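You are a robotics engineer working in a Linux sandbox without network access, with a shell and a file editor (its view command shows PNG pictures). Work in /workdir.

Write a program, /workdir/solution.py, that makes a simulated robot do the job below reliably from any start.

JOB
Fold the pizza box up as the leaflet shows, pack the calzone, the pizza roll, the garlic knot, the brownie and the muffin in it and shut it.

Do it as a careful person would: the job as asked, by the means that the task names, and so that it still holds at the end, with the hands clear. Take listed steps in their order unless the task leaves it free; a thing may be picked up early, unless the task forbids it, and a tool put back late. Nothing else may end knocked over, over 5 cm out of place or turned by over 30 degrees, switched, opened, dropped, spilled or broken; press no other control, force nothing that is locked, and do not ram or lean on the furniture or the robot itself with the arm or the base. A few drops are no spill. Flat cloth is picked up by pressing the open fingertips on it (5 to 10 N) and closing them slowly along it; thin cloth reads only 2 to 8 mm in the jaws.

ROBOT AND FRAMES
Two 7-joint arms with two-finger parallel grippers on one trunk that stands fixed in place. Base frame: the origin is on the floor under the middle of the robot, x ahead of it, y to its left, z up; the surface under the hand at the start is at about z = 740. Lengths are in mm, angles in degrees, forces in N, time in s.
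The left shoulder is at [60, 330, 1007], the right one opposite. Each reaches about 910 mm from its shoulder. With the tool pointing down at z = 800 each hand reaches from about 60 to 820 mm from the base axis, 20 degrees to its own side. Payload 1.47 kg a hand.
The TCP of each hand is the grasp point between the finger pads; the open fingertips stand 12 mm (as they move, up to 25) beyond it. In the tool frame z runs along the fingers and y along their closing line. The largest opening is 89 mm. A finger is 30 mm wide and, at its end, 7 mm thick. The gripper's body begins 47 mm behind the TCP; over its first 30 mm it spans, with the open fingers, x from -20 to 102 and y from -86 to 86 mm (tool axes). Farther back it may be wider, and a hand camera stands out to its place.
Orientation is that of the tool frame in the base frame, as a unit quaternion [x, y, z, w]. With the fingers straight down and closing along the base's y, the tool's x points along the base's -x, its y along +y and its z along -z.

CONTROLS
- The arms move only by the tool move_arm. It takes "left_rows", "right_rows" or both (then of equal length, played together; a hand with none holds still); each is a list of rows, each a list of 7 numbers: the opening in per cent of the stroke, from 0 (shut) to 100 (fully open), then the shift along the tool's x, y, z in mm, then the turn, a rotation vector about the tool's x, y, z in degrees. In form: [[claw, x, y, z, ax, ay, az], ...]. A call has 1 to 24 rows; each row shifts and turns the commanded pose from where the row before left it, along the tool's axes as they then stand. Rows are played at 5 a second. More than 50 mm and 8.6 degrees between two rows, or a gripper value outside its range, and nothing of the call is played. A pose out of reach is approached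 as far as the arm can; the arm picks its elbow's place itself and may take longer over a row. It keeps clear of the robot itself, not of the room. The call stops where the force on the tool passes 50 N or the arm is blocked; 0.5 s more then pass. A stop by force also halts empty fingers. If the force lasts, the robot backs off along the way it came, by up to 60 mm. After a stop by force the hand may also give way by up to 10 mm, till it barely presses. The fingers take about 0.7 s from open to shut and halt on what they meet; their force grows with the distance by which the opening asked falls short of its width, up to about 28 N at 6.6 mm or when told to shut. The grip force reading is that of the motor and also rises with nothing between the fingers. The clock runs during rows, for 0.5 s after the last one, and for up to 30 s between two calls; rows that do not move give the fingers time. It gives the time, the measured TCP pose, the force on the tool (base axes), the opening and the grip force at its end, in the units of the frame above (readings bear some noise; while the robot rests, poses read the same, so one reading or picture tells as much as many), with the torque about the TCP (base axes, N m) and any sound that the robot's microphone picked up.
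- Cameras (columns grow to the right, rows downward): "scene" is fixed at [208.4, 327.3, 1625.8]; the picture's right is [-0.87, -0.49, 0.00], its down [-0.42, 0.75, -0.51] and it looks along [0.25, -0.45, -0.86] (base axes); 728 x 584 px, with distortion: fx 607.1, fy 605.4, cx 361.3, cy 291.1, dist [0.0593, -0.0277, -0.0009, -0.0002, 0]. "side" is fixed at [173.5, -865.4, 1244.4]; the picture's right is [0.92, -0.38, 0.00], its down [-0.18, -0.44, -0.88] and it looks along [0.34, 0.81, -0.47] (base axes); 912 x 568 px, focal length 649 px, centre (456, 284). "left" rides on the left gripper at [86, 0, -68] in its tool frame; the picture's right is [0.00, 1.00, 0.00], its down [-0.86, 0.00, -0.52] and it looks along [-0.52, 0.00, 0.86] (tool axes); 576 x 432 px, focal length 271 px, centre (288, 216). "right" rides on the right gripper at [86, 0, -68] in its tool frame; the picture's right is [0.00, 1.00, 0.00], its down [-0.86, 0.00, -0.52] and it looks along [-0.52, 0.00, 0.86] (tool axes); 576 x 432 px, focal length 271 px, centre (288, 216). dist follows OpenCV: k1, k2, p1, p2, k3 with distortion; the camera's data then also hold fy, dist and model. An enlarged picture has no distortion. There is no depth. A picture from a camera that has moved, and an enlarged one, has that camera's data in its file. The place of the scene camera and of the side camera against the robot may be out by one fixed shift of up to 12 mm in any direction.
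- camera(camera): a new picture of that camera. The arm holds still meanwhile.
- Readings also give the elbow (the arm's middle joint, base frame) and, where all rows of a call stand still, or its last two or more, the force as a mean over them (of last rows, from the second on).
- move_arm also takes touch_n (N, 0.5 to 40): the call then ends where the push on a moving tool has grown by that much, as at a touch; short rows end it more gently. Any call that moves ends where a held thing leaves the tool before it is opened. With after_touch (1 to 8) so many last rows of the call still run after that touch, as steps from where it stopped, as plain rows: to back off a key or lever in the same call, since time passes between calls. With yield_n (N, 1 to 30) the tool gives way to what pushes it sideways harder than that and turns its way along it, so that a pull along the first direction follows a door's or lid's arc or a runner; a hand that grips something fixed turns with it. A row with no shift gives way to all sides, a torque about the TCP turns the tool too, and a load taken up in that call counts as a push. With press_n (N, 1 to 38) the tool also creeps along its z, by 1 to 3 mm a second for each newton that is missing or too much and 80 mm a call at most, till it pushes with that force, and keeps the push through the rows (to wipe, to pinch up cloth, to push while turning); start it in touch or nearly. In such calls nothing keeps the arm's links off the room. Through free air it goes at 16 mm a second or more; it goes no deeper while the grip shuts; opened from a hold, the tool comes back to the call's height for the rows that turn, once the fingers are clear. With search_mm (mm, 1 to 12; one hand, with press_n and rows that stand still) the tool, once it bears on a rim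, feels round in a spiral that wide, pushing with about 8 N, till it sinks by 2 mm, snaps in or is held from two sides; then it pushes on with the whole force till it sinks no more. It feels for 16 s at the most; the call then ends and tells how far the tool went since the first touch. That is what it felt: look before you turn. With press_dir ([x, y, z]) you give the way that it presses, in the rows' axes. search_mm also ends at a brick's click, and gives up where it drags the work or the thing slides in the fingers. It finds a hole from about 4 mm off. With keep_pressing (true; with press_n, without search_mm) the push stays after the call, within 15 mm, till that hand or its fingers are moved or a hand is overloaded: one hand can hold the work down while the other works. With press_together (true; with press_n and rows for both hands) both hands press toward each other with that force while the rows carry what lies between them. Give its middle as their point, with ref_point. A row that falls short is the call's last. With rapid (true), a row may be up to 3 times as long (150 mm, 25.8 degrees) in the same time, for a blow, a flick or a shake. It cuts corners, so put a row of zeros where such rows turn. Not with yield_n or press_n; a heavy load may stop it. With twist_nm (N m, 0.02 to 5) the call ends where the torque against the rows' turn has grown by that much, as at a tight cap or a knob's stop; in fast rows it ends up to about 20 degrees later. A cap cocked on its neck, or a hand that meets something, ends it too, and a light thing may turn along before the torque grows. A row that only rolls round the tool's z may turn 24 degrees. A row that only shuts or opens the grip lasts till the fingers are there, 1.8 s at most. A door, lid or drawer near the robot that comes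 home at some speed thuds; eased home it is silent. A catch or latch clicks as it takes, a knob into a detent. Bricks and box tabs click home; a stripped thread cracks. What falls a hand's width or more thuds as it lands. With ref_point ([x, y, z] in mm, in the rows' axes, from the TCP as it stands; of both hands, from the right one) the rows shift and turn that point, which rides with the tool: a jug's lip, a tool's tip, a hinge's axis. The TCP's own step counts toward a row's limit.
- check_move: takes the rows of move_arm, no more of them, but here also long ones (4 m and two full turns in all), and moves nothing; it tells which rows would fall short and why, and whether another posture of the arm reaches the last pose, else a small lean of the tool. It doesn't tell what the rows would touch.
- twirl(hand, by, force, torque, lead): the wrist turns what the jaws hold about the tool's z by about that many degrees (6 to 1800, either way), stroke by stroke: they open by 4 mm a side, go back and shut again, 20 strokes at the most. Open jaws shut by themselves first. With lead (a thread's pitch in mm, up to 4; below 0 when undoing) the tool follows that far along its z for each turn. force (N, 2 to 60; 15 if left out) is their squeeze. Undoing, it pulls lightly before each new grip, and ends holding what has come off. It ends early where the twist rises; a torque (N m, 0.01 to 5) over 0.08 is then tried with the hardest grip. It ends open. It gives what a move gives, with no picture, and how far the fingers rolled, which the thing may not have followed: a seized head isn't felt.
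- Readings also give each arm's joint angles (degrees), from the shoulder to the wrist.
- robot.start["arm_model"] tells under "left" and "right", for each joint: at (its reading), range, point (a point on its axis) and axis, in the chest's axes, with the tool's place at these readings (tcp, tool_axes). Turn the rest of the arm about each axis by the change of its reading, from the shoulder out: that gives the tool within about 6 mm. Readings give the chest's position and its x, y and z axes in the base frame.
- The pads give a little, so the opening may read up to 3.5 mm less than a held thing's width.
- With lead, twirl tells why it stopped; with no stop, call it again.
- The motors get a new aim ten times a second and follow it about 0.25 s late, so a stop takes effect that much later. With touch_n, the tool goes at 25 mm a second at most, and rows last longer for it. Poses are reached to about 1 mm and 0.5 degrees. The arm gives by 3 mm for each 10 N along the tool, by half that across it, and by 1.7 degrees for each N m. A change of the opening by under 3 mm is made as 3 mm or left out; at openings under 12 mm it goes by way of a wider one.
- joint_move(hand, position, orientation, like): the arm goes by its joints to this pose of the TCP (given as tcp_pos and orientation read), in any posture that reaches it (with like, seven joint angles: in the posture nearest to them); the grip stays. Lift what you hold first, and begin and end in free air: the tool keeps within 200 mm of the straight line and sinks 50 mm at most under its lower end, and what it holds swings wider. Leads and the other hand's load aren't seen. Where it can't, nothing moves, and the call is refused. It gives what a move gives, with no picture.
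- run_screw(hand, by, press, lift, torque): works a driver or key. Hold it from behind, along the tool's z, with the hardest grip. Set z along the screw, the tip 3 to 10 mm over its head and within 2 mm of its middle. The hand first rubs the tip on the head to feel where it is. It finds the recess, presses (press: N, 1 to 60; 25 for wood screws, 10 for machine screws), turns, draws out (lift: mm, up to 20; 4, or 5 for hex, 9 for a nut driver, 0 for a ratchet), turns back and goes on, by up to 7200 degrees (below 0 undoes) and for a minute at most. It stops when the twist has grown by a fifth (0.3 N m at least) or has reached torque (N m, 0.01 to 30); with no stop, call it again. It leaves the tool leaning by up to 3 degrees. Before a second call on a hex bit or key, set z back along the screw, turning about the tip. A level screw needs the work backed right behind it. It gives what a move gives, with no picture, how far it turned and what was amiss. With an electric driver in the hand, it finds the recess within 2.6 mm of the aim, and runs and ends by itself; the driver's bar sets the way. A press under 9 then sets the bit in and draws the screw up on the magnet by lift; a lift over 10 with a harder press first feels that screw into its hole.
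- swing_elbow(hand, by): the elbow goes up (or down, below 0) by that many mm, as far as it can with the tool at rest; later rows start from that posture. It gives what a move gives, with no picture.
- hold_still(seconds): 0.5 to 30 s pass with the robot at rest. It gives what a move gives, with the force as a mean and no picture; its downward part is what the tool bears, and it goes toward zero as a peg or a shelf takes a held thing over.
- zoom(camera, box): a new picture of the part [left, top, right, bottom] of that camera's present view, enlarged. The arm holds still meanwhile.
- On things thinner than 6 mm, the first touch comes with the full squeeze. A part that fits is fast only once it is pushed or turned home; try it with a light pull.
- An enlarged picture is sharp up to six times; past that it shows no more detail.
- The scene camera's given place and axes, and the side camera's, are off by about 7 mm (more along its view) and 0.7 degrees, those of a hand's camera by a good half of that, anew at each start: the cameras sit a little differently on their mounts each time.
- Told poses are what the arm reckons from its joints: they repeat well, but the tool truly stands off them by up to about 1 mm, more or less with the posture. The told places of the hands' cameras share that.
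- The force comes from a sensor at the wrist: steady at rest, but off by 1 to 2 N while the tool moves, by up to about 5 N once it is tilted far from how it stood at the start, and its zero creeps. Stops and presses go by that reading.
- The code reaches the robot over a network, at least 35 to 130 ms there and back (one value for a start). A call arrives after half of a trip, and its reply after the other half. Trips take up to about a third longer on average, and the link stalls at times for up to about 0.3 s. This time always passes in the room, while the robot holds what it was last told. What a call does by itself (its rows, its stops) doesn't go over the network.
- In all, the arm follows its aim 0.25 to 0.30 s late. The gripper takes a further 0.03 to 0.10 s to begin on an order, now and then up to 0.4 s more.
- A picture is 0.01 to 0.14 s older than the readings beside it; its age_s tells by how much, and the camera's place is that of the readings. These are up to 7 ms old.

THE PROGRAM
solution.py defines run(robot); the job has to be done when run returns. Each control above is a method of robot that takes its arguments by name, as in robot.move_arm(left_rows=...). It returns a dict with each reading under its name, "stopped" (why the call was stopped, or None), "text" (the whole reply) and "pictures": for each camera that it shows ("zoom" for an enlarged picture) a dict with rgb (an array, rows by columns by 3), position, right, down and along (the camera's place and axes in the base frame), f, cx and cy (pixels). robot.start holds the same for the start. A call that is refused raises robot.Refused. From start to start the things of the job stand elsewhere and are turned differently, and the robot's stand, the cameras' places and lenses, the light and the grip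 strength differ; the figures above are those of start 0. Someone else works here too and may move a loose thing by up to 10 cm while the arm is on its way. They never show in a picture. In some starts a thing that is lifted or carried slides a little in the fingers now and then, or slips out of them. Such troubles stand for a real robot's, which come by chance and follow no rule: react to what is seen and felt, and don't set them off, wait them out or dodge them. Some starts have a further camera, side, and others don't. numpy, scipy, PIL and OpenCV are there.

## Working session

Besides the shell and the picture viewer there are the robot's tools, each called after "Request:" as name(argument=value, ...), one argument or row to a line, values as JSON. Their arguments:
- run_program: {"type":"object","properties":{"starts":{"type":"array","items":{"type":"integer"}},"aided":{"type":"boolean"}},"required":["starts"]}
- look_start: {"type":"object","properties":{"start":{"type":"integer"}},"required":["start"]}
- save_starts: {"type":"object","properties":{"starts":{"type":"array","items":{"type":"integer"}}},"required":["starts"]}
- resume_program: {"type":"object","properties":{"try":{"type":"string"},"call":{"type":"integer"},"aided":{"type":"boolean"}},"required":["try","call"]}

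Start 0 reads:
clock: 0.0
left_tcp_pos: [423.7, 263.4, 1009.3]
left_orientation: [0.0, 1.0, 0.0, 0.0]
left_ft_force: [0.0, 0.0, 0.0]
left_ft_torque: [0.0, 0.0, 0.0]
left_gripper_width: 88.7
left_gripper_force: 0.1
left_joint angles: [31.6, -21.9, -18.4, 130.5, -7.2, 70.6, -163.1]
left_elbow: [15.0, 377.0, 1297.3]
right_tcp_pos: [440.3, -142.6, 1040.7]
right_orientation: [-0.001, 1.0, 0.0, 0.0]
right_ft_force: [0.0, 0.0, 0.0]
right_ft_torque: [0.0, 0.0, 0.0]
right_gripper_width: 88.7
right_gripper_force: 0.1
right_joint angles: [83.4, -17.8, -50.0, 115.9, -14.0, 76.2, -141.8]
right_elbow: [93.0, -392.1, 1295.9]
chest position: [0.0, -0.0, 1007.0]
chest axes: [[1.0, 0.0004, 0.0], [-0.0004, 1.0, 0.0], [0.0, 0.0, 1.0]]
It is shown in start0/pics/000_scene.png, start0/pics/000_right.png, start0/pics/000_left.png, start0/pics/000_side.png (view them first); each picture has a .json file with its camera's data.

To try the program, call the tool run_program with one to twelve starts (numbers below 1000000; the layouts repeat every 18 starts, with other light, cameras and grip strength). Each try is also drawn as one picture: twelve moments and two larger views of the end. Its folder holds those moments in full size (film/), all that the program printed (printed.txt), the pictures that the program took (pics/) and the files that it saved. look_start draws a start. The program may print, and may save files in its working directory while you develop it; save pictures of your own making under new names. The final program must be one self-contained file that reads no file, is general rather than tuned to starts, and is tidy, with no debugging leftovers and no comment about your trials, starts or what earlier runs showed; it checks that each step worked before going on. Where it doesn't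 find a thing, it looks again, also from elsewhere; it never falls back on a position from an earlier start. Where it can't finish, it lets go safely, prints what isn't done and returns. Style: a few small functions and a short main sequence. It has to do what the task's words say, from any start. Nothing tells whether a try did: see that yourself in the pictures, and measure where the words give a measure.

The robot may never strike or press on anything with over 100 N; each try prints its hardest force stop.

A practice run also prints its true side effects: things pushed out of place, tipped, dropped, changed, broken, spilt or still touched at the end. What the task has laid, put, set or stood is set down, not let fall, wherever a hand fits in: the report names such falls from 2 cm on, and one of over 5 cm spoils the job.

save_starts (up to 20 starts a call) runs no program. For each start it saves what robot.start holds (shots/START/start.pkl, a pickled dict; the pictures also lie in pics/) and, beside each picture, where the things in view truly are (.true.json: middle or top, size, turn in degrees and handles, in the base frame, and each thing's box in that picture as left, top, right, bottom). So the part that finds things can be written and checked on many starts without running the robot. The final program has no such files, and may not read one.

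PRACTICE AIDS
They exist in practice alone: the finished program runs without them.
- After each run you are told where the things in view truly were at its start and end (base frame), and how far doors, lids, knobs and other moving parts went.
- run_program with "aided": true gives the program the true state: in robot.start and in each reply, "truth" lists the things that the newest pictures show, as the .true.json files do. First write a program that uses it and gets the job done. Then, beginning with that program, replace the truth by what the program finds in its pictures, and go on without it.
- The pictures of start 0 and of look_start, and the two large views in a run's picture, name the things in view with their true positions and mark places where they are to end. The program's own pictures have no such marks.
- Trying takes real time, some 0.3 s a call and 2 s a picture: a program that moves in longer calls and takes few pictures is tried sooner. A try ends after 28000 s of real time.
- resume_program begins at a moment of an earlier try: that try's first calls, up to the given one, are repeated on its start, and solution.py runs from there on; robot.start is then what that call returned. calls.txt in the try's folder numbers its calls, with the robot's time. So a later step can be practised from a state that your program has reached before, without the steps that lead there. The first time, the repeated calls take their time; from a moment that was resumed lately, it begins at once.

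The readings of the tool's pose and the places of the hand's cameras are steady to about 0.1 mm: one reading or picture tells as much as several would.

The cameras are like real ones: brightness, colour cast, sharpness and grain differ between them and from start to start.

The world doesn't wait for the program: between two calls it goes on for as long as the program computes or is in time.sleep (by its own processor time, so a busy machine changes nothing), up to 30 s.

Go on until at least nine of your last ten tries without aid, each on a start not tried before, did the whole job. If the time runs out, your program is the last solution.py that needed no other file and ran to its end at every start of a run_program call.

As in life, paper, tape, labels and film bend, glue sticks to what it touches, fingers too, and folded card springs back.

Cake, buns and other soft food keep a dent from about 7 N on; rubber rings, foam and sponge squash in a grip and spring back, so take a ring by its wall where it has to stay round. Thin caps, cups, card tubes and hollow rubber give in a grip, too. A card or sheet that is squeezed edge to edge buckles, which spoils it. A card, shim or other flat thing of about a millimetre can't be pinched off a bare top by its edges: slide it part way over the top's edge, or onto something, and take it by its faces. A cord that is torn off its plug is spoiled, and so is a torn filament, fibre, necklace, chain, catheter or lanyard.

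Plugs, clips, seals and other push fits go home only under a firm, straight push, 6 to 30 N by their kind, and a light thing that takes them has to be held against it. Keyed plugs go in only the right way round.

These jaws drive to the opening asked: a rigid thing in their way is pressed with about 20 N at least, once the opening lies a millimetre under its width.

```bash
cd /workdir; ls -laR . | head -60; nproc; free -g; python3 -V; cat start0/pics/*.json
```

```text
.:
total 16
drwxr-xr-x  4 agent agent 4096 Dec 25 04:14 .
drwxr-xr-x 22 root  root  4096 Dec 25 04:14 ..
drwxr-xr-x  2 agent agent 4096 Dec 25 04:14 pics
drwxr-xr-x  3 agent agent 4096 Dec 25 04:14 start0

./pics:
total 8
drwxr-xr-x 2 agent agent 4096 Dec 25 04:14 .
drwxr-xr-x 4 agent agent 4096 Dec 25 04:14 ..

./start0:
total 12
drwxr-xr-x 3 agent agent 4096 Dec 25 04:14 .
drwxr-xr-x 4 agent agent 4096 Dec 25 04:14 ..
drwxr-xr-x 2 agent agent 4096 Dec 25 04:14 pics

./start0/pics:
total 1928
drwxr-xr-x 2 agent agent   4096 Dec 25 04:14 .
drwxr-xr-x 3 agent agent   4096 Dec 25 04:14 ..
-rw-r--r-- 1 agent agent    184 Jan  1  1970 000_left.json
-rw-r--r-- 1 agent agent 317500 Jan  1  1970 000_left.png
-rw-r--r-- 1 agent agent    194 Jan  1  1970 000_right.json
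-rw-r--r-- 1 agent agent 310671 Jan  1  1970 000_right.png
-rw-r--r-- 1 agent agent    275 Jan  1  1970 000_scene.json
-rw-r--r-- 1 agent agent 649302 Jan  1  1970 000_scene.png
-rw-r--r-- 1 agent agent    197 Jan  1  1970 000_side.json
-rw-r--r-- 1 agent agent 664516 Jan  1  1970 000_side.png
2
               total        used        free      shared  buff/cache   available
Mem:               3           0           3           0           0           3
Swap:              0           0           0
Python 3.13.15
{"position": [337.2, 263.4, 1077.6], "right": [0.0, 1.0, 0.0], "down": [0.8569, -0.0, 0.5155], "along": [0.5155, 0.0001, -0.8569], "f": 270.8, "cx": 288.0, "cy": 216.0, "age_s": 0.046}{"position": [353.5, -142.2, 1108.7], "right": [-0.0001, 1.0, -0.0005], "down": [0.8566, 0.0004, 0.516], "along": [0.516, -0.0004, -0.8566], "f": 270.8, "cx": 288.0, "cy": 216.0, "age_s": 0.031}{"position": [208.4, 327.3, 1625.8], "right": [-0.8744, -0.4852, 0.0], "down": [-0.417, 0.7516, -0.5111], "along": [0.248, -0.4469, -0.8595], "f": 607.1, "cx": 361.3, "cy": 291.1, "fy": 605.4, "dist": [0.0593, -0.0277, -0.0009, -0.0002, 0], "model": "radial", "age_s": 0.047}{"position": [173.5, -865.4, 1244.4], "right": [0.9248, -0.3805, 0.0], "down": [-0.1802, -0.4378, -0.8808], "along": [0.3352, 0.8146, -0.4734], "f": 649.3, "cx": 456.0, "cy": 284.0, "age_s": 0.089}
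```

View /workdir/start0/pics/000_scene.png

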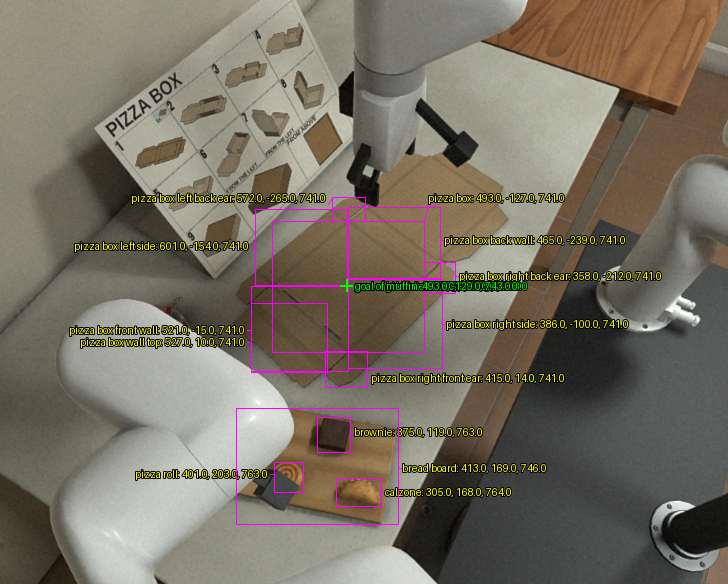

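View /workdir/start0/pics/000_right.png

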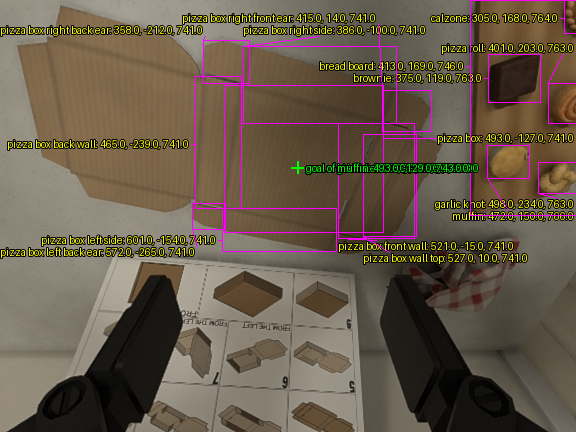

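View /workdir/start0/pics/000_left.png

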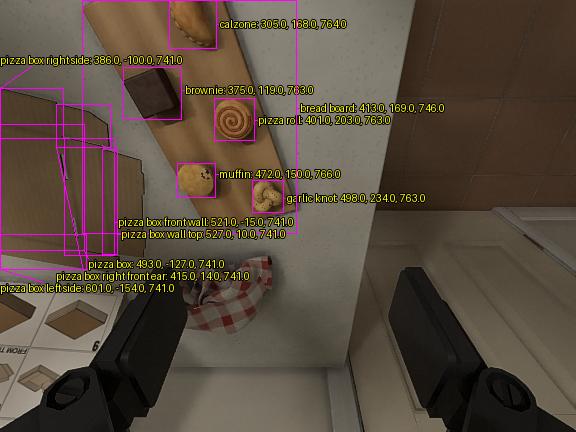

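View /workdir/start0/pics/000_side.png

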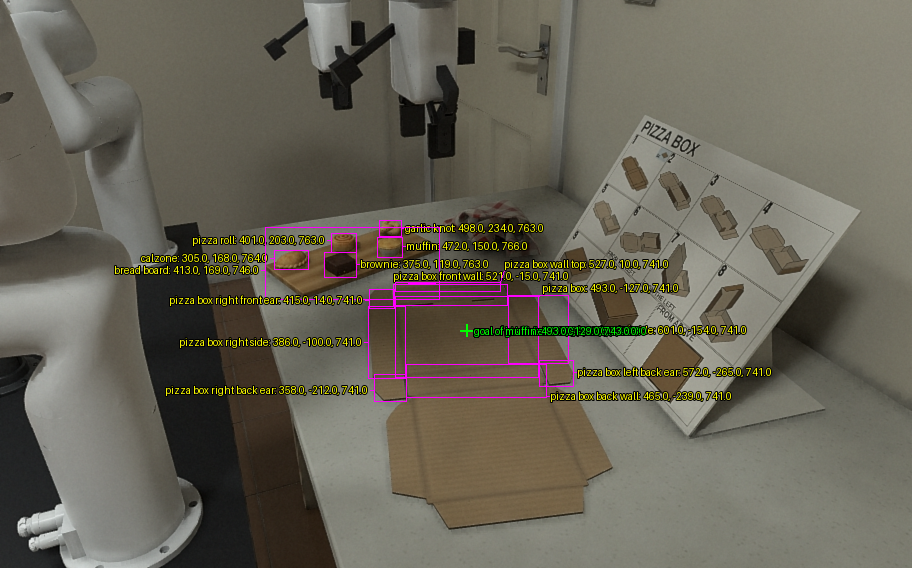

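Request:
save_starts(
  starts=[0,1,2,3,4,5,6,7,8,9,10,11,12,13,14,15,16,17],
)

```text
shots/0: start.pkl, pics/000_scene.true.json, pics/000_right.true.json, pics/000_left.true.json, pics/000_side.true.json
shots/1: start.pkl, pics/000_scene.true.json, pics/000_right.true.json, pics/000_left.true.json, pics/000_side.true.json
shots/2: start.pkl, pics/000_scene.true.json, pics/000_right.true.json, pics/000_left.true.json, pics/000_side.true.json
shots/3: start.pkl, pics/000_scene.true.json, pics/000_right.true.json, pics/000_left.true.json, pics/000_side.true.json
shots/4: start.pkl, pics/000_scene.true.json, pics/000_right.true.json, pics/000_left.true.json, pics/000_side.true.json
shots/5: start.pkl, pics/000_scene.true.json, pics/000_right.true.json, pics/000_left.true.json, pics/000_side.true.json
shots/6: start.pkl, pics/000_scene.true.json, pics/000_right.true.json, pics/000_left.true.json, pics/000_side.true.json
shots/7: start.pkl, pics/000_scene.true.json, pics/000_right.true.json, pics/000_left.true.json, pics/000_side.true.json
shots/8: start.pkl, pics/000_scene.true.json, pics/000_right.true.json, pics/000_left.true.json, pics/000_side.true.json
shots/9: start.pkl, pics/000_scene.true.json, pics/000_right.true.json, pics/000_left.true.json, pics/000_side.true.json
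shots/10: start.pkl, pics/000_scene.true.json, pics/000_right.true.json, pics/000_left.true.json, pics/000_side.true.json
shots/11: start.pkl, pics/000_scene.true.json, pics/000_right.true.json, pics/000_left.true.json, pics/000_side.true.json
shots/12: start.pkl, pics/000_scene.true.json, pics/000_right.true.json, pics/000_left.true.json, pics/000_side.true.json
shots/13: start.pkl, pics/000_scene.true.json, pics/000_right.true.json, pics/000_left.true.json, pics/000_side.true.json
shots/14: start.pkl, pics/000_scene.true.json, pics/000_right.true.json, pics/000_left.true.json, pics/000_side.true.json
shots/15: start.pkl, pics/000_scene.true.json, pics/000_right.true.json, pics/000_left.true.json, pics/000_side.true.json
shots/16: start.pkl, pics/000_scene.true.json, pics/000_right.true.json, pics/000_left.true.json, pics/000_side.true.json
shots/17: start.pkl, pics/000_scene.true.json, pics/000_right.true.json, pics/000_left.true.json, pics/000_side.true.json
```

```bash
cd /workdir; cat > solution.py <<'EOF'
from PIL import Image
def run(robot):
    print(robot.start.keys())
    print(robot.start['text'])
    print(robot.start['arm_model'])
    print(robot.start.get('truth'))
    for i,b in enumerate([[90,0,360,280],[100,100,240,220],[170,40,300,160],[230,10,350,130],[160,140,300,270],[230,80,360,210]]):
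        r=robot.zoom(camera='scene',box=b)
    for i,b in enumerate([[550,100,870,440],[600,130,720,230],[680,170,830,290],[560,180,700,300],[640,230,780,360],[560,260,720,410]]):
        r=robot.zoom(camera='side',box=b)
    print(r['text'])
    print(r.keys())
    print(r['pictures']['zoom'].keys())
EOF
```

```text
(no output)
```

Request:
run_program(
  starts=[0],
  aided=true,
)

```text
start 0: the program ran to its end; ended at 2 s after 12 calls; force stops 0; side effects: none; picture: runs/002_start0/film.png
truly, at the start (base frame, mm): pizza box middle [493.0, -127.0, 741.0], turned 166.0 degrees; calzone middle [305.0, 168.0, 764.0], turned -72.0 degrees; pizza box inside top [493.0, -129.0, 743.0], turned 166.0 degrees; pizza roll middle [401.0, 203.0, 763.0], turned -72.0 degrees; garlic knot middle [498.0, 234.0, 763.0], turned -72.0 degrees; brownie middle [375.0, 119.0, 763.0], turned -72.0 degrees; muffin middle [472.0, 150.0, 766.0], turned -72.0 degrees; bread board middle [413.0, 169.0, 746.0], turned -72.0 degrees; pizza box right side middle [386.0, -100.0, 741.0], turned to 0.0 degrees (shut 90.0, open 0.0); pizza box back wall middle [465.0, -239.0, 741.0], turned to -0.0 degrees (shut 90.0, open 0.0); pizza box right back ear middle [358.0, -212.0, 741.0], turned to 0.0 degrees (shut 90.0, open 0.0); pizza box front wall middle [521.0, -15.0, 741.0], turned to -0.0 degrees (shut 90.0, open 0.0); pizza box right front ear middle [415.0, 14.0, 741.0], turned to -0.0 degrees (shut 90.0, open 0.0); pizza box left side middle [601.0, -154.0, 741.0], turned to 0.0 degrees (shut 90.0, open 0.0); pizza box wall top middle [527.0, 10.0, 741.0], turned to 0.0 degrees (shut 90.0, open 0.0); pizza box left back ear middle [572.0, -265.0, 741.0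], turned to 0.0 degrees (shut 90.0, open 0.0)
truly, at the end (base frame, mm): pizza box middle [493.0, -127.0, 741.0], turned 166.0 degrees; calzone middle [305.0, 168.0, 764.0], turned -72.0 degrees; pizza box inside top [493.0, -129.0, 743.0], turned 166.0 degrees; pizza roll middle [401.0, 203.0, 763.0], turned -72.0 degrees; garlic knot middle [498.0, 234.0, 763.0], turned -72.0 degrees; brownie middle [375.0, 119.0, 763.0], turned -72.0 degrees; muffin middle [472.0, 150.0, 766.0], turned -72.0 degrees; bread board middle [413.0, 169.0, 746.0], turned -72.0 degrees; pizza box right side middle [386.0, -100.0, 741.0], turned to 0.0 degrees (shut 90.0, open 0.0); pizza box back wall middle [465.0, -239.0, 741.0], turned to -0.0 degrees (shut 90.0, open 0.0); pizza box right back ear middle [358.0, -212.0, 741.0], turned to 0.0 degrees (shut 90.0, open 0.0); pizza box front wall middle [521.0, -15.0, 741.0], turned to -0.0 degrees (shut 90.0, open 0.0); pizza box right front ear middle [415.0, 14.0, 741.0], turned to -0.0 degrees (shut 90.0, open 0.0); pizza box left side middle [601.0, -154.0, 741.0], turned to 0.0 degrees (shut 90.0, open 0.0); pizza box wall top middle [527.0, 10.0, 741.0], turned to 0.0 degrees (shut 90.0, open 0.0); pizza box left back ear middle [572.0, -265.0, 741.0], turned to 0.0 degrees (shut 90.0, open 0.0)
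truly, parts that move: pizza box right side turns from 90 (shut) to 0 (open) degrees: 0 at the start, 0 to 0 on the way, 0 at the end; pizza box back wall turns from 90 (shut) to 0 (open) degrees: -0 at the start, -0 to -0 on the way, -0 at the end; pizza box right back ear turns from 90 (shut) to 0 (open) degrees: 0 at the start, 0 to 0 on the way, 0 at the end; pizza box front wall turns from 90 (shut) to 0 (open) degrees: -0 at the start, -0 to -0 on the way, -0 at the end; pizza box right front ear turns from 90 (shut) to 0 (open) degrees: -0 at the start, -0 to -0 on the way, -0 at the end; pizza box left side turns from 90 (shut) to 0 (open) degrees: 0 at the start, 0 to 0 on the way, 0 at the end; pizza box wall top turns from 90 (shut) to 0 (open) degrees: 0 at the start, 0 to 0 on the way, 0 at the end; pizza box left back ear turns from 90 (shut) to 0 (open) degrees: 0 at the start, 0 to 0 on the way, 0 at the end
oll', 'centre': [401.0, 203.0, 763.0], 'size': [44.0, 44.0, 22.0], 'yaw': -72.0, 'tilt': 0, 'foot_top_z': [752.0, 773.0]}, {'name': 'garlic knot', 'centre': [498.0, 234.0, 763.0], 'size': [42.0, 42.0, 23.0], 'yaw': -72.0, 'tilt': 0, 'foot_top_z': [752.0, 775.0]}, {'name': 'brownie', 'centre': [375.0, 119.0, 763.0], 'size': [40.0, 40.0, 22.0], 'yaw': -72.0, 'tilt': 0, 'foot_top_z': [752.0, 774.0]}, {'name': 'muffin', 'centre': [472.0, 150.0, 766.0], 'size': [45.0, 45.0, 28.0], 'yaw': -72.0, 'tilt': 0, 'foot_top_z': [752.0, 780.0]}, {'name': 'bread board', 'centre': [413.0, 169.0, 746.0], 'size': [135.0, 280.0, 12.0], 'yaw': -72.0, 'tilt': 0, 'foot_top_z': [740.0, 752.0]}, {'name': 'pizza box right side', 'centre': [386.0, -100.0, 741.0], 'moves': 'turns', 'axis': [0.24, 0.97, 0.0], 'pivot': [407.0, -105.0, 741.0], 'now': 0.0, 'shut_open': [90.0, 0.0]},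 {'name': 'pizza box back wall', 'centre': [465.0, -239.0, 741.0], 'moves': 'turns', 'axis': [-0.97, 0.24, 0.0], 'pivot': [470.0, -218.0, 741.0], 'now': -0.0, 'shut_open': [90.0, 0.0]}, {'name': 'pizza box right back ear', 'centre': [358.0, -212.0, 741.0], 'handles': [[358.0, -230.0, 741.0]], 'moves': 'turns', 'axis': [-0.97, 0.24, 0.0], 'pivot': [363.0, -188.0, 741.0], 'now': 0.0, 'shut_open': [90.0, 0.0]}, {'name': 'pizza box front wall', 'centre': [521.0, -15.0, 741.0], 'moves': 'turns', 'axis': [0.97, -0.24, 0.0], 'pivot': [516.0, -36.0, 741.0], 'now': -0.0, 'shut_open': [90.0, 0.0]}, {'name': 'pizza box right front ear', 'centre': [415.0, 14.0, 741.0], 'handles': [[424.0, 33.0, 741.0]], 'moves': 'turns', 'axis': [0.97, -0.24, 0.0], 'pivot': [407.0, -12.0, 741.0], 'now': -0.0, 'shut_open': [90.0, 0.0]}, {'name': 'pizza box left side', 'centre': [601.0, -154.0, 741.0], 'moves': 'turns', 'axis': [-0.24, -0.97, 0.0], 'pivot': [580.0, -149.0, 741.0], 'now': 0.0, 'shut_open': [90.0, 0.0]}, {'name': 'pizza box wall top', 'centre': [527.0, 10.0, 741.0], 'moves': 'turns', 'axis': [0.97, -0.24, 0.0], 'pivot': [526.0, 6.0, 741.0], 'now': 0.0, 'shut_open': [90.0, 0.0]}, {'name': 'pizza box left back ear', 'centre': [572.0, -265.0, 741.0], 'handles': [[560.0, -281.0, 741.0]], 'moves': 'turns', 'axis': [-0.97, 0.24, 0.0], 'pivot': [579.0, -242.0, 741.0], 'now': 0.0, 'shut_open': [90.0, 0.0]}]
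3.79 times; it has an f, cx and cy of its own
dict_keys(['stopped', 'text', '3.79 times; it has an f, cx and cy of its own', 'truth', 'pictures'])
dict_keys(['position', 'right', 'down', 'along', 'f', 'cx', 'cy', 'age_s', 'rgb'])
```

```bash
cd /workdir; ls -R runs/002_start0; cat runs/002_start0/printed.txt | cut -c1-3000; ls shots/0 shots/0/pics
```

```text
runs/002_start0:
calls.txt
film
film.png
pics
printed.txt
solution.py

runs/002_start0/film:
00_0s.png
01_0s.png
02_0s.png
03_0s.png
04_0s.png
05_0s.png
06_2s.png
07_2s.png
08_2s.png
09_2s.png
10_2s.png
11_2s.png

runs/002_start0/pics:
000_left.json
000_left.png
000_right.json
000_right.png
000_scene.json
000_scene.png
000_side.json
000_side.png
001_zoom.json
001_zoom.png
002_zoom.json
002_zoom.png
003_zoom.json
003_zoom.png
004_zoom.json
004_zoom.png
005_zoom.json
005_zoom.png
006_zoom.json
006_zoom.png
007_zoom.json
007_zoom.png
008_zoom.json
008_zoom.png
009_zoom.json
009_zoom.png
010_zoom.json
010_zoom.png
011_zoom.json
011_zoom.png
012_zoom.json
012_zoom.png
dict_keys(['stopped', 'text', 'clock', 'left_tcp_pos', 'left_orientation', 'left_ft_force', 'left_ft_torque', 'left_gripper_width', 'left_gripper_force', 'left_joint angles', 'left_elbow', 'right_tcp_pos', 'right_orientation', 'right_ft_force', 'right_ft_torque', 'right_gripper_width', 'right_gripper_force', 'right_joint angles', 'right_elbow', 'chest position', 'chest axes', 'truth', 'pictures', 'arm_model'])
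clock: 0.0
left_tcp_pos: [423.7, 263.4, 1009.3]
left_orientation: [0.0, 1.0, 0.0, 0.0]
left_ft_force: [0.0, 0.0, 0.0]
left_ft_torque: [0.0, 0.0, 0.0]
left_gripper_width: 88.7
left_gripper_force: 0.1
left_joint angles: [31.6, -21.9, -18.4, 130.5, -7.2, 70.6, -163.1]
left_elbow: [15.0, 377.0, 1297.3]
right_tcp_pos: [440.3, -142.6, 1040.7]
right_orientation: [-0.001, 1.0, 0.0, 0.0]
right_ft_force: [0.0, 0.0, 0.0]
right_ft_torque: [0.0, 0.0, 0.0]
right_gripper_width: 88.7
right_gripper_force: 0.1
right_joint angles: [83.4, -17.8, -50.0, 115.9, -14.0, 76.2, -141.8]
right_elbow: [93.0, -392.1, 1295.9]
chest position: [0.0, -0.0, 1007.0]
chest axes: [[1.0, 0.0004, 0.0], [-0.0004, 1.0, 0.0], [0.0, 0.0, 1.0]]
{'left': {'at': [31.6, -21.94, -18.37, 130.47, -7.17, 70.61, -163.11], 'range': [[-175.0, 175.0], [-116.0, 118.0], [-175.0, 175.0], [-3.0, 181.0], [-175.0, 175.0], [-95.0, 178.0], [-175.0, 175.0]], 'point': [[60.0, 330.0, 0.0], [60.0, 330.0, 0.0], [-33.2, 387.4, 271.8], [14.8, 377.2, 290.4], [351.2, 285.3, 249.1], [351.2, 285.3, 249.1], [423.9, 263.2, 152.1]], 'axis': [[0.0, 0.0, -1.0], [0.524, 0.8517, 0.0], [0.3182, -0.1958, -0.9276], [0.2484, 0.9615, -0.1177], [-0.9025, 0.2739, 0.3324], [0.2904, 0.9569, 0.0], [0.0004, -0.0001, 1.0]], 'slides': [False, False, False, False, False, False, False], 'tcp': [423.8, 263.2, 2.3], 'tool_axes': [[-1.0, -0.0001, 0.0004], [-0.0001, 1.0, 0.0001], [-0.0004, 0.0001, -1.0]]}, 'right': {'at': [83.38, -17.82, -49.98, 115.91, -13.98, 76.19, -141.84], 'range': [[-175.0, 175.0], [-116.0, 118.0], [-175.0, 175.0], [-3.0, 181.0], [-175.0, 175.0], [-95.0, 178.0], [-175.0, 175.0]], 'point': [[60.0, -330.0, 0.0], [60.0, -330.0, 0.0], [49.7, -419.1, 278.9], [93.3, -391.8, 289.3], [380.4, -189.7, 280.4], [380.4, -189.7, 280.4], [440.1, -142.8, 183.4]],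 'axis': [[0.0, 0.0, 1.0], [-0.9933, 0.1153, 0.0], [-0.0353, -0.304, 0.952], [-0.5547, 0.7984, 0.2344], [0.7631, 0.6004, -0.239], [-0.6184, 0.7859, -0.0003], [-0.0001, -0.0004, -1.0]], 'slides': [False, False, False, False, False, False, False], 'tcp': [440.1, -142.8, 33.6], 'tool_axes': [[-1.0, -0.0006, 0.0001], [-0.0006, 1.0, -0.0004], [-0.0001, -0.0004, -1.0]]}}
[{'name': 'pizza box', 'centre': [493.0, -127.0, 741.0], 'size': [178.0, 188.0, 3.0], 'yaw': 166.0, 'tilt': 0, 'foot_top_z': [740.0, 743.0]}, {'name': 'calzone', 'centre': [305.0, 168.0, 764.0], 'size': [29.0, 57.0, 24.0], 'yaw': -72.0, 'tilt': 0, 'foot_top_z': [752.0, 775.0]}, {'name': 'pizza box inside', 'top': [493.0, -129.0, 743.0], 'size': [151.0, 151.0], 'yaw': 166.0}, {'name': 'pizza roll', 'centre': [401.0, 203.0, 763.0], 'size': [44.0, 44.0, 22.0], 'yaw': -72.0, 'tilt': 0, 'foot_top_z': [752.0, 773.0]}, {'name': 'garlic knot', 'centre': [498.0, 234.0, 763.0], 'size': [42.0, 42.0, 23.0], 'yaw': -72.0, 'tilt': 0, 'foot_top_z': [752.0, 775.0]}, {'name': 'brownie', 'centre': [375.0, 119.0, 763.0], 'size': [40.0, 40.0, 22.0], 'yaw': -72.0, 'tilt': 0, 'foot_top_z': [752.0, 774.0]}, {'name': 'muffin', 'centre': [472.0, 150.0, 766.0], 'size': [45.0, 45.0, 28.0], 'yaw': -72.0, 'tilt': 0, 'foot_top_z': [752.0, 780.0]}, {'name': 'bread board', 'centre': [413.0, 169.0, 746.0], 'size': [135.0, 280.0, 12.0], 'yaw': -72.0, 'tilt': 0, 'foot_top_z': [740.0, 752.0]}, {'name': 'pizza box right side', 'centre': [386.0, -100.0, 741.0], 'moves': 'turns', 'axis': [0.24, 0.97, 0.0], 'pivot': [407.0, -105.0, 741.0], 'now': 0.0, 'shut_open': [90.0, 0.0]}, {'name': 'pizza box back wall', 'centre': [465.0, -239.0, 741.0], 'moves': 'turns', 'axis': [-0.97, 0.24, 0.0], 'pivot': [470.0, -218.0, 741.0], 'now': -0.0, 'shut_open': [90.0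, 0.0]}, {'name': 'pizza box right back ear', 'centre': [358.0, -212.0, 741.0], 'handles': [[358.0, -230.0, 741.0]], 'moves': 'turns', 'axis': [-0.97, 0.24, 0.0], 'pivot': [363.0, -188.0, 741.0], 'now': 0.0, 'shut_open': [90.0, 0.0]}, {'name': 'pizza box front wall', 'centre': [521.0, -15.0, 741.0], 'moves': 'turns', 'axis': [0.97, -0.24, 0.0], 'pivot': [516.0, -36.0, 741.0], 'now': -0.0, 'shut_open': [90.0, 0.0]}, {'name': 'pizza box right front ear', 'centre': [415.0, 14.0, 741.0], 'handles': [[424.0, 33.0, 741.0]], 'moves': 'turns', 'axis': [0.97, -0.24, 0.0], 'pivot': [407.0, -12.0, 741.0], 'now': -0.0, 'shut_open': [90.0, 0.0]}, {'name': 'pizza box left side', 'centre': [601.0, -154.0, 741.0], 'moves': 'turns', 'axis': [-0.24, -0.97, 0.0], 'pivot': [580.0, -149.0, 741.0], 'now': 0.0, 'shut_open': [90.0, 0.0]}, {'name': 'pizza box wall top', 'centre': [527.0, 10.0, 741.0], 'moves': 'turns', 'axis': [0.97, -0.24, 0.0], 'pivot': [526.0, 6.0, 741.0], 'now': 0.0, 'shut_open': [90.0, 0.0]}, {'name': 'pizza box left back ear', 'centre': [572.0, -265.0, 741.0], 'handles': [[560.0, -281.0, 741.0]], 'moves': 'turns', 'axis': [-0.97, 0.24, 0.0], 'pivot': [579.0, -242.0, 741.0], 'now': 0.0, 'shut_open': [90.0, 0.0]}]
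3.79 times; it has an f, cx and cy of its own
dict_keys(['stopped', 'text', '3.79 times; it has an f, cx and cy of its own', 'truth', 'pictures'])
dict_keys(['position', 'right', 'down', 'along', 'f', 'cx', 'cy', 'age_s', 'rgb'])
shots/0:
pics
start.pkl

shots/0/pics:
000_left.json
000_left.png
000_left.true.json
000_right.json
000_right.png
000_right.true.json
000_scene.json
000_scene.png
000_scene.true.json
000_side.json
000_side.png
000_side.true.json
```

View /workdir/runs/002_start0/pics/001_zoom.png

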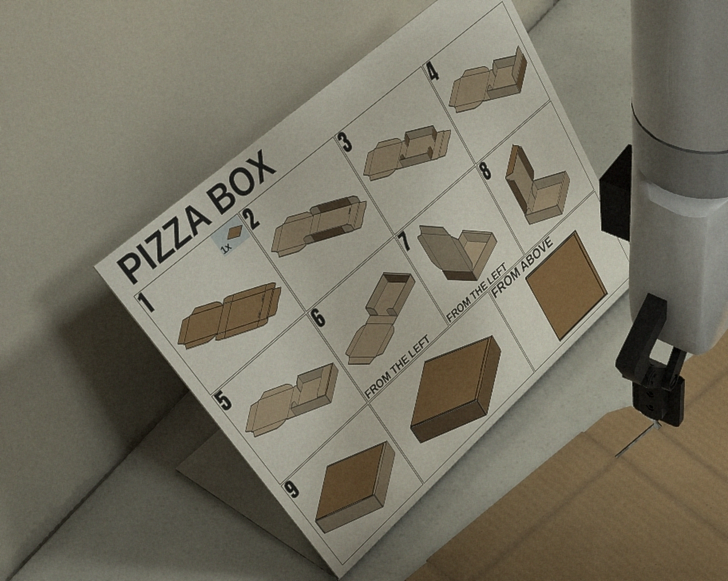

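View /workdir/runs/002_start0/pics/007_zoom.png

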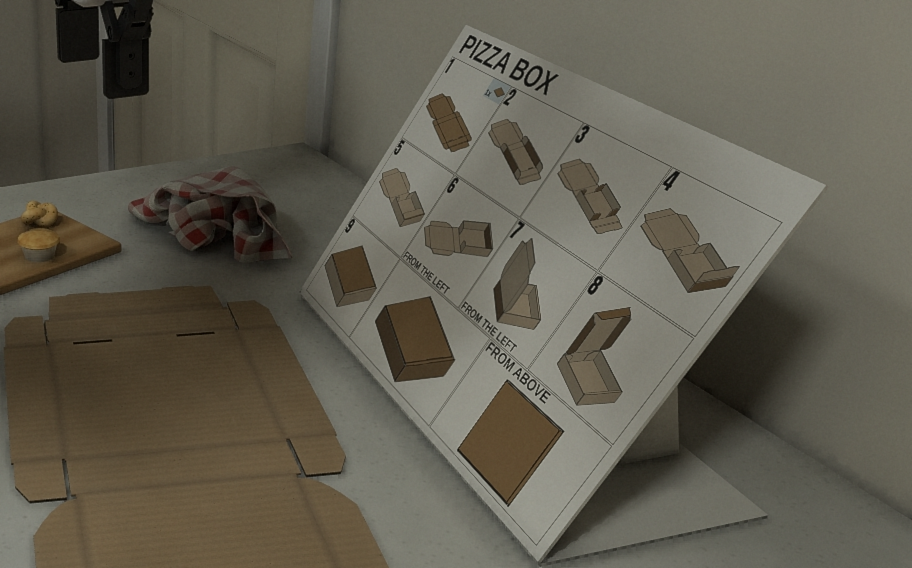

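```bash
cd /workdir; cat > mont.py <<'EOF'
import sys
from PIL import Image, ImageDraw
def mont(files,out,cols=3,w=None):
    ims=[Image.open(f).convert('RGB') for f in files]
    if w: ims=[i.resize((w,int(i.height*w/i.width)),Image.LANCZOS) for i in ims]
    W=max(i.width for i in ims);H=max(i.height for i in ims)
    rows=(len(ims)+cols-1)//cols
    M=Image.new('RGB',(W*cols,H*rows))
    for k,i in enumerate(ims):
        d=ImageDraw.Draw(i); d.text((3,3),'/'.join(files[k].split('/')[-3:]),fill=(255,255,0))
        M.paste(i,((k%cols)*W,(k//cols)*H))
    M.save(out)
if __name__=='__main__':
    out=sys.argv[1];cols=int(sys.argv[2]);w=int(sys.argv[3]) or None
    mont(sys.argv[4:],out,cols,w)
EOF
mkdir -p v; python3 mont.py v/a.png 3 0 runs/002_start0/pics/00[2-6]_zoom.png
python3 mont.py v/b.png 3 600 shots/{0,1,2,3,4,5,6,7,8}/pics/000_scene.png
python3 mont.py v/c.png 3 600 shots/{9,10,11,12,13,14,15,16,17}/pics/000_scene.png
python3 - <<'EOF'
import pickle,json,glob
for s in range(18):
    d=pickle.load(open(f'shots/{s}/start.pkl','rb'))
    T={}
    for f in glob.glob(f'shots/{s}/pics/*.true.json'):
        j=json.load(open(f))
        for t in (j if isinstance(j,list) else j['things']):
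            T[t['name']]=t
    print(s,d['left_tcp_pos'],d['right_tcp_pos'],d['chest position'],list(d['pictures']))
    for n,t in T.items():
        if 'size' in t: print('    ',n,t.get('centre',t.get('top')),t['size'],t['yaw'])
EOF
```

```text
0 [423.7, 263.4, 1009.3] [440.3, -142.6, 1040.7] [0.0, -0.0, 1007.0] ['scene', 'right', 'left', 'side']
     pizza box [493.0, -127.0, 741.0] [178.0, 188.0, 3.0] 166.0
     calzone [305.0, 168.0, 764.0] [29.0, 57.0, 24.0] -72.0
     pizza box inside [493.0, -129.0, 743.0] [151.0, 151.0] 166.0
     pizza roll [401.0, 203.0, 763.0] [44.0, 44.0, 22.0] -72.0
     garlic knot [498.0, 234.0, 763.0] [42.0, 42.0, 23.0] -72.0
     brownie [375.0, 119.0, 763.0] [40.0, 40.0, 22.0] -72.0
     muffin [472.0, 150.0, 766.0] [45.0, 45.0, 28.0] -72.0
     bread board [413.0, 169.0, 746.0] [135.0, 280.0, 12.0] -72.0
1 [440.7, 318.3, 1042.4] [508.4, -85.6, 987.5] [-0.1, 0.0, 1007.1] ['scene', 'right', 'left', 'side']
     pizza box [458.0, -161.0, 741.0] [178.0, 188.0, 3.0] 176.0
     calzone [328.0, 196.0, 764.0] [29.0, 57.0, 24.0] -84.0
     pizza box inside [458.0, -162.0, 743.0] [151.0, 151.0] 176.0
     pizza roll [429.0, 211.0, 763.0] [44.0, 44.0, 22.0] -84.0
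     garlic knot [530.0, 223.0, 763.0] [42.0, 42.0, 23.0] -84.0
     brownie [386.0, 134.0, 763.0] [40.0, 40.0, 22.0] -84.0
     muffin [487.0, 145.0, 766.0] [45.0, 45.0, 28.0] -84.0
2 [447.5, 243.8, 1080.8] [437.7, -149.7, 1034.3] [-0.1, -0.0, 1007.2] ['scene', 'right', 'left', 'side']
     pizza box [448.0, -166.0, 741.0] [178.0, 188.0, 3.0] 153.0
     calzone [325.0, 188.0, 764.0] [29.0, 57.0, 24.0] -87.0
     pizza box inside [448.0, -167.0, 743.0] [151.0, 151.0] 153.0
     pizza roll [426.0, 196.0, 763.0] [44.0, 44.0, 22.0] -87.0
     garlic knot [528.0, 200.0, 763.0] [42.0, 42.0, 23.0] -87.0
     brownie [379.0, 121.0, 763.0] [40.0, 40.0, 22.0] -87.0
     muffin [481.0, 126.0, 766.0] [45.0, 45.0, 28.0] -87.0
3 [490.0, 324.7, 1047.8] [384.2, -75.4, 1073.3] [0.0, 0.0, 1007.1] ['scene', 'right', 'left', 'side']
     pizza box [438.0, -147.0, 741.0] [178.0, 188.0, 3.0] 179.0
     calzone [314.0, 191.0, 764.0] [29.0, 57.0, 24.0] -82.0
     pizza box inside [438.0, -149.0, 743.0] [151.0, 151.0] 179.0
     pizza roll [415.0, 209.0, 763.0] [44.0, 44.0, 22.0] -82.0
     garlic knot [516.0, 223.0, 763.0] [42.0, 42.0, 23.0] -82.0
     brownie [374.0, 130.0, 763.0] [40.0, 40.0, 22.0] -82.0
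     muffin [475.0, 145.0, 766.0] [45.0, 45.0, 28.0] -82.0
     bread board [420.0, 173.0, 746.0] [135.0, 280.0, 12.0] -82.0
4 [370.4, 277.8, 1079.7] [516.5, -82.3, 1020.7] [-0.0, 0.1, 1007.0] ['scene', 'right', 'left', 'side']
     pizza box [351.0, -175.0, 741.0] [178.0, 188.0, 3.0] -179.0
     calzone [315.0, 192.0, 764.0] [29.0, 57.0, 24.0] -89.0
     pizza box inside [351.0, -176.0, 743.0] [151.0, 151.0] -179.0
     pizza roll [417.0, 196.0, 763.0] [44.0, 44.0, 22.0] -89.0
     garlic knot [519.0, 197.0, 763.0] [42.0, 42.0, 23.0] -89.0
     brownie [367.0, 123.0, 763.0] [40.0, 40.0, 22.0] -89.0
     muffin [469.0, 125.0, 766.0] [45.0, 45.0, 28.0] -89.0
     pizza box leaflet [750.0, -191.0, 873.0] [420.0, 193.0, 265.0] -88.0
     bread board [417.0, 160.0, 746.0] [135.0, 280.0, 12.0] -89.0
5 [558.1, 321.2, 1001.3] [446.9, -119.3, 1046.9] [0.3, -0.2, 1007.0] ['scene', 'right', 'left', 'side']
     pizza box [374.0, -173.0, 741.0] [178.0, 188.0, 3.0] 171.0
     calzone [301.0, 192.0, 764.0] [29.0, 57.0, 24.0] -83.0
     pizza box inside [374.0, -175.0, 743.0] [151.0, 151.0] 171.0
     pizza roll [402.0, 209.0, 763.0] [44.0, 44.0, 22.0] -83.0
     garlic knot [503.0, 221.0, 763.0] [42.0, 42.0, 23.0] -83.0
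     brownie [361.0, 131.0, 763.0] [40.0, 40.0, 22.0] -83.0
     muffin [462.0, 144.0, 766.0] [45.0, 45.0, 28.0] -83.0
     bread board [407.0, 173.0, 746.0] [135.0, 280.0, 12.0] -83.0
6 [467.7, 261.3, 976.9] [435.6, -156.1, 1031.2] [0.0, -0.0, 1007.0] ['scene', 'right', 'left', 'side']
     pizza box [459.0, -137.0, 741.0] [178.0, 188.0, 3.0] 174.0
     calzone [334.0, 194.0, 764.0] [29.0, 57.0, 24.0] -93.0
     pizza box inside [459.0, -138.0, 743.0] [151.0, 151.0] 174.0
     pizza roll [436.0, 192.0, 763.0] [44.0, 44.0, 22.0] -93.0
     garlic knot [538.0, 186.0, 763.0] [42.0, 42.0, 23.0] -93.0
     brownie [381.0, 122.0, 763.0] [40.0, 40.0, 22.0] -93.0
     muffin [483.0, 117.0, 766.0] [45.0, 45.0, 28.0] -93.0
     bread board [434.0, 156.0, 746.0] [135.0, 280.0, 12.0] -93.0
7 [443.7, 271.6, 984.7] [449.0, -113.1, 1010.9] [0.0, 0.1, 1007.2] ['scene', 'right', 'left', 'side']
     pizza box [450.0, -160.0, 741.0] [178.0, 188.0, 3.0] 170.0
     calzone [325.0, 204.0, 764.0] [29.0, 57.0, 24.0] -87.0
     pizza box inside [450.0, -161.0, 743.0] [151.0, 151.0] 170.0
     pizza roll [427.0, 213.0, 763.0] [44.0, 44.0, 22.0] -87.0
     garlic knot [528.0, 218.0, 763.0] [42.0, 42.0, 23.0] -87.0
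     brownie [379.0, 138.0, 763.0] [40.0, 40.0, 22.0] -87.0
     muffin [481.0, 144.0, 766.0] [45.0, 45.0, 28.0] -87.0
     bread board [428.0, 177.0, 746.0] [135.0, 280.0, 12.0] -87.0
8 [448.5, 291.6, 982.9] [449.8, -107.7, 1017.0] [0.0, 0.0, 1007.1] ['scene', 'right', 'left', 'side']
     pizza box [516.0, -141.0, 741.0] [178.0, 188.0, 3.0] 166.0
     calzone [330.0, 195.0, 764.0] [29.0, 57.0, 24.0] -92.0
     pizza box inside [516.0, -143.0, 743.0] [151.0, 151.0] 166.0
     pizza roll [432.0, 194.0, 763.0] [44.0, 44.0, 22.0] -92.0
     garlic knot [534.0, 190.0, 763.0] [42.0, 42.0, 23.0] -92.0
     brownie [378.0, 124.0, 763.0] [40.0, 40.0, 22.0] -92.0
     muffin [480.0, 120.0, 766.0] [45.0, 45.0, 28.0] -92.0
     bread board [431.0, 158.0, 746.0] [135.0, 280.0, 12.0] -92.0
9 [556.2, 300.0, 973.7] [475.9, -119.9, 1040.2] [-0.1, 0.1, 1006.8] ['scene', 'right', 'left', 'side']
     pizza box [476.0, -153.0, 741.0] [178.0, 188.0, 3.0] 150.0
     calzone [341.0, 186.0, 764.0] [29.0, 57.0, 24.0] -85.0
     pizza box inside [475.0, -155.0, 743.0] [151.0, 151.0] 150.0
     pizza roll [442.0, 198.0, 763.0] [44.0, 44.0, 22.0] -85.0
     garlic knot [543.0, 207.0, 763.0] [42.0, 42.0, 23.0] -85.0
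     brownie [397.0, 122.0, 763.0] [40.0, 40.0, 22.0] -85.0
     muffin [499.0, 131.0, 766.0] [45.0, 45.0, 28.0] -85.0
     bread board [445.0, 162.0, 746.0] [135.0, 280.0, 12.0] -85.0
10 [420.9, 191.8, 1034.2] [453.0, -91.1, 1000.0] [0.0, -0.0, 1007.0] ['scene', 'right', 'left', 'side']
     pizza box [467.0, -144.0, 741.0] [178.0, 188.0, 3.0] 170.0
     calzone [344.0, 189.0, 764.0] [29.0, 57.0, 24.0] -90.0
     pizza box inside [466.0, -146.0, 743.0] [151.0, 151.0] 170.0
     pizza roll [446.0, 191.0, 763.0] [44.0, 44.0, 22.0] -90.0
     garlic knot [548.0, 191.0, 763.0] [42.0, 42.0, 23.0] -90.0
     brownie [394.0, 120.0, 763.0] [40.0, 40.0, 22.0] -90.0
     muffin [496.0, 119.0, 766.0] [45.0, 45.0, 28.0] -90.0
     bread board [445.0, 155.0, 746.0] [135.0, 280.0, 12.0] -90.0
11 [393.9, 242.6, 1067.7] [381.8, -86.7, 1064.2] [0.1, 0.0, 1007.0] ['scene', 'right', 'left', 'side']
     pizza box [474.0, -133.0, 741.0] [178.0, 188.0, 3.0] 159.0
     calzone [303.0, 183.0, 764.0] [29.0, 57.0, 24.0] -71.0
     pizza box inside [473.0, -134.0, 743.0] [151.0, 151.0] 159.0
     pizza roll [398.0, 219.0, 763.0] [44.0, 44.0, 22.0] -71.0
     garlic knot [495.0, 252.0, 763.0] [42.0, 42.0, 23.0] -71.0
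     brownie [373.0, 134.0, 763.0] [40.0, 40.0, 22.0] -71.0
     muffin [470.0, 167.0, 766.0] [45.0, 45.0, 28.0] -71.0
     bread board [410.0, 185.0, 746.0] [135.0, 280.0, 12.0] -71.0
12 [433.6, 244.3, 1031.0] [459.2, -58.9, 1006.7] [0.0, -0.1, 1007.0] ['scene', 'right', 'left', 'side']
     pizza box [486.0, -98.0, 741.0] [178.0, 188.0, 3.0] 175.0
     calzone [319.0, 189.0, 764.0] [29.0, 57.0, 24.0] -85.0
     pizza box inside [486.0, -99.0, 743.0] [151.0, 151.0] 175.0
     pizza roll [420.0, 201.0, 763.0] [44.0, 44.0, 22.0] -85.0
     garlic knot [522.0, 210.0, 763.0] [42.0, 42.0, 23.0] -85.0
     brownie [375.0, 125.0, 763.0] [40.0, 40.0, 22.0] -85.0
     muffin [477.0, 133.0, 766.0] [45.0, 45.0, 28.0] -85.0
     bread board [423.0, 165.0, 746.0] [135.0, 280.0, 12.0] -85.0
13 [484.4, 269.7, 1022.3] [438.4, -148.1, 1037.5] [-0.0, 0.1, 1007.0] ['scene', 'right', 'left', 'side']
     pizza box [430.0, -129.0, 741.0] [178.0, 188.0, 3.0] -161.0
     calzone [334.0, 202.0, 764.0] [29.0, 57.0, 24.0] -93.0
     pizza box inside [431.0, -131.0, 743.0] [151.0, 151.0] -161.0
     pizza roll [436.0, 199.0, 763.0] [44.0, 44.0, 22.0] -93.0
     garlic knot [538.0, 193.0, 763.0] [42.0, 42.0, 23.0] -93.0
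     brownie [381.0, 130.0, 763.0] [40.0, 40.0, 22.0] -93.0
     muffin [483.0, 124.0, 766.0] [45.0, 45.0, 28.0] -93.0
     bread board [434.0, 163.0, 746.0] [135.0, 280.0, 12.0] -93.0
14 [384.9, 257.0, 1082.3] [458.0, -66.1, 1007.5] [-0.1, -0.1, 1007.2] ['scene', 'right', 'left', 'side']
     pizza box [438.0, -112.0, 741.0] [178.0, 188.0, 3.0] 158.0
     calzone [317.0, 218.0, 764.0] [29.0, 57.0, 24.0] -94.0
     pizza box inside [437.0, -114.0, 743.0] [151.0, 151.0] 158.0
     pizza roll [419.0, 215.0, 763.0] [44.0, 44.0, 22.0] -94.0
     garlic knot [520.0, 209.0, 763.0] [42.0, 42.0, 23.0] -94.0
     brownie [363.0, 147.0, 763.0] [40.0, 40.0, 22.0] -94.0
     muffin [465.0, 140.0, 766.0] [45.0, 45.0, 28.0] -94.0
15 [458.3, 266.5, 1005.9] [372.4, -120.8, 1071.8] [-0.1, 0.1, 1006.9] ['scene', 'right', 'left', 'side']
     pizza box [364.0, -138.0, 741.0] [178.0, 188.0, 3.0] 165.0
     calzone [302.0, 192.0, 764.0] [29.0, 57.0, 24.0] -85.0
     pizza box inside [363.0, -140.0, 743.0] [151.0, 151.0] 165.0
     pizza roll [403.0, 204.0, 763.0] [44.0, 44.0, 22.0] -85.0
     garlic knot [505.0, 212.0, 763.0] [42.0, 42.0, 23.0] -85.0
     brownie [359.0, 128.0, 763.0] [40.0, 40.0, 22.0] -85.0
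     muffin [460.0, 136.0, 766.0] [45.0, 45.0, 28.0] -85.0
     bread board [406.0, 168.0, 746.0] [135.0, 280.0, 12.0] -85.0
16 [540.1, 331.4, 1032.5] [365.1, -141.3, 1079.1] [-0.0, -0.0, 1007.2] ['scene', 'right', 'left', 'side']
     pizza box [397.0, -127.0, 741.0] [178.0, 188.0, 3.0] 165.0
     calzone [320.0, 193.0, 764.0] [29.0, 57.0, 24.0] -93.0
     pizza box inside [397.0, -129.0, 743.0] [151.0, 151.0] 165.0
     pizza roll [422.0, 191.0, 763.0] [44.0, 44.0, 22.0] -93.0
     garlic knot [524.0, 186.0, 763.0] [42.0, 42.0, 23.0] -93.0
     brownie [368.0, 122.0, 763.0] [40.0, 40.0, 22.0] -93.0
     muffin [470.0, 117.0, 766.0] [45.0, 45.0, 28.0] -93.0
     bread board [420.0, 155.0, 746.0] [135.0, 280.0, 12.0] -93.0
17 [464.4, 275.1, 978.9] [374.6, -111.7, 1069.4] [-0.1, 0.1, 1007.0] ['scene', 'right', 'left', 'side']
     pizza box [379.0, -92.0, 741.0] [178.0, 188.0, 3.0] -178.0
     calzone [333.0, 203.0, 764.0] [29.0, 57.0, 24.0] -88.0
     pizza box inside [379.0, -93.0, 743.0] [151.0, 151.0] -178.0
     pizza roll [434.0, 210.0, 763.0] [44.0, 44.0, 22.0] -88.0
     garlic knot [536.0, 212.0, 763.0] [42.0, 42.0, 23.0] -88.0
     brownie [385.0, 136.0, 763.0] [40.0, 40.0, 22.0] -88.0
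     muffin [487.0, 139.0, 766.0] [45.0, 45.0, 28.0] -88.0
     bread board [435.0, 174.0, 746.0] [135.0, 280.0, 12.0] -88.0
```

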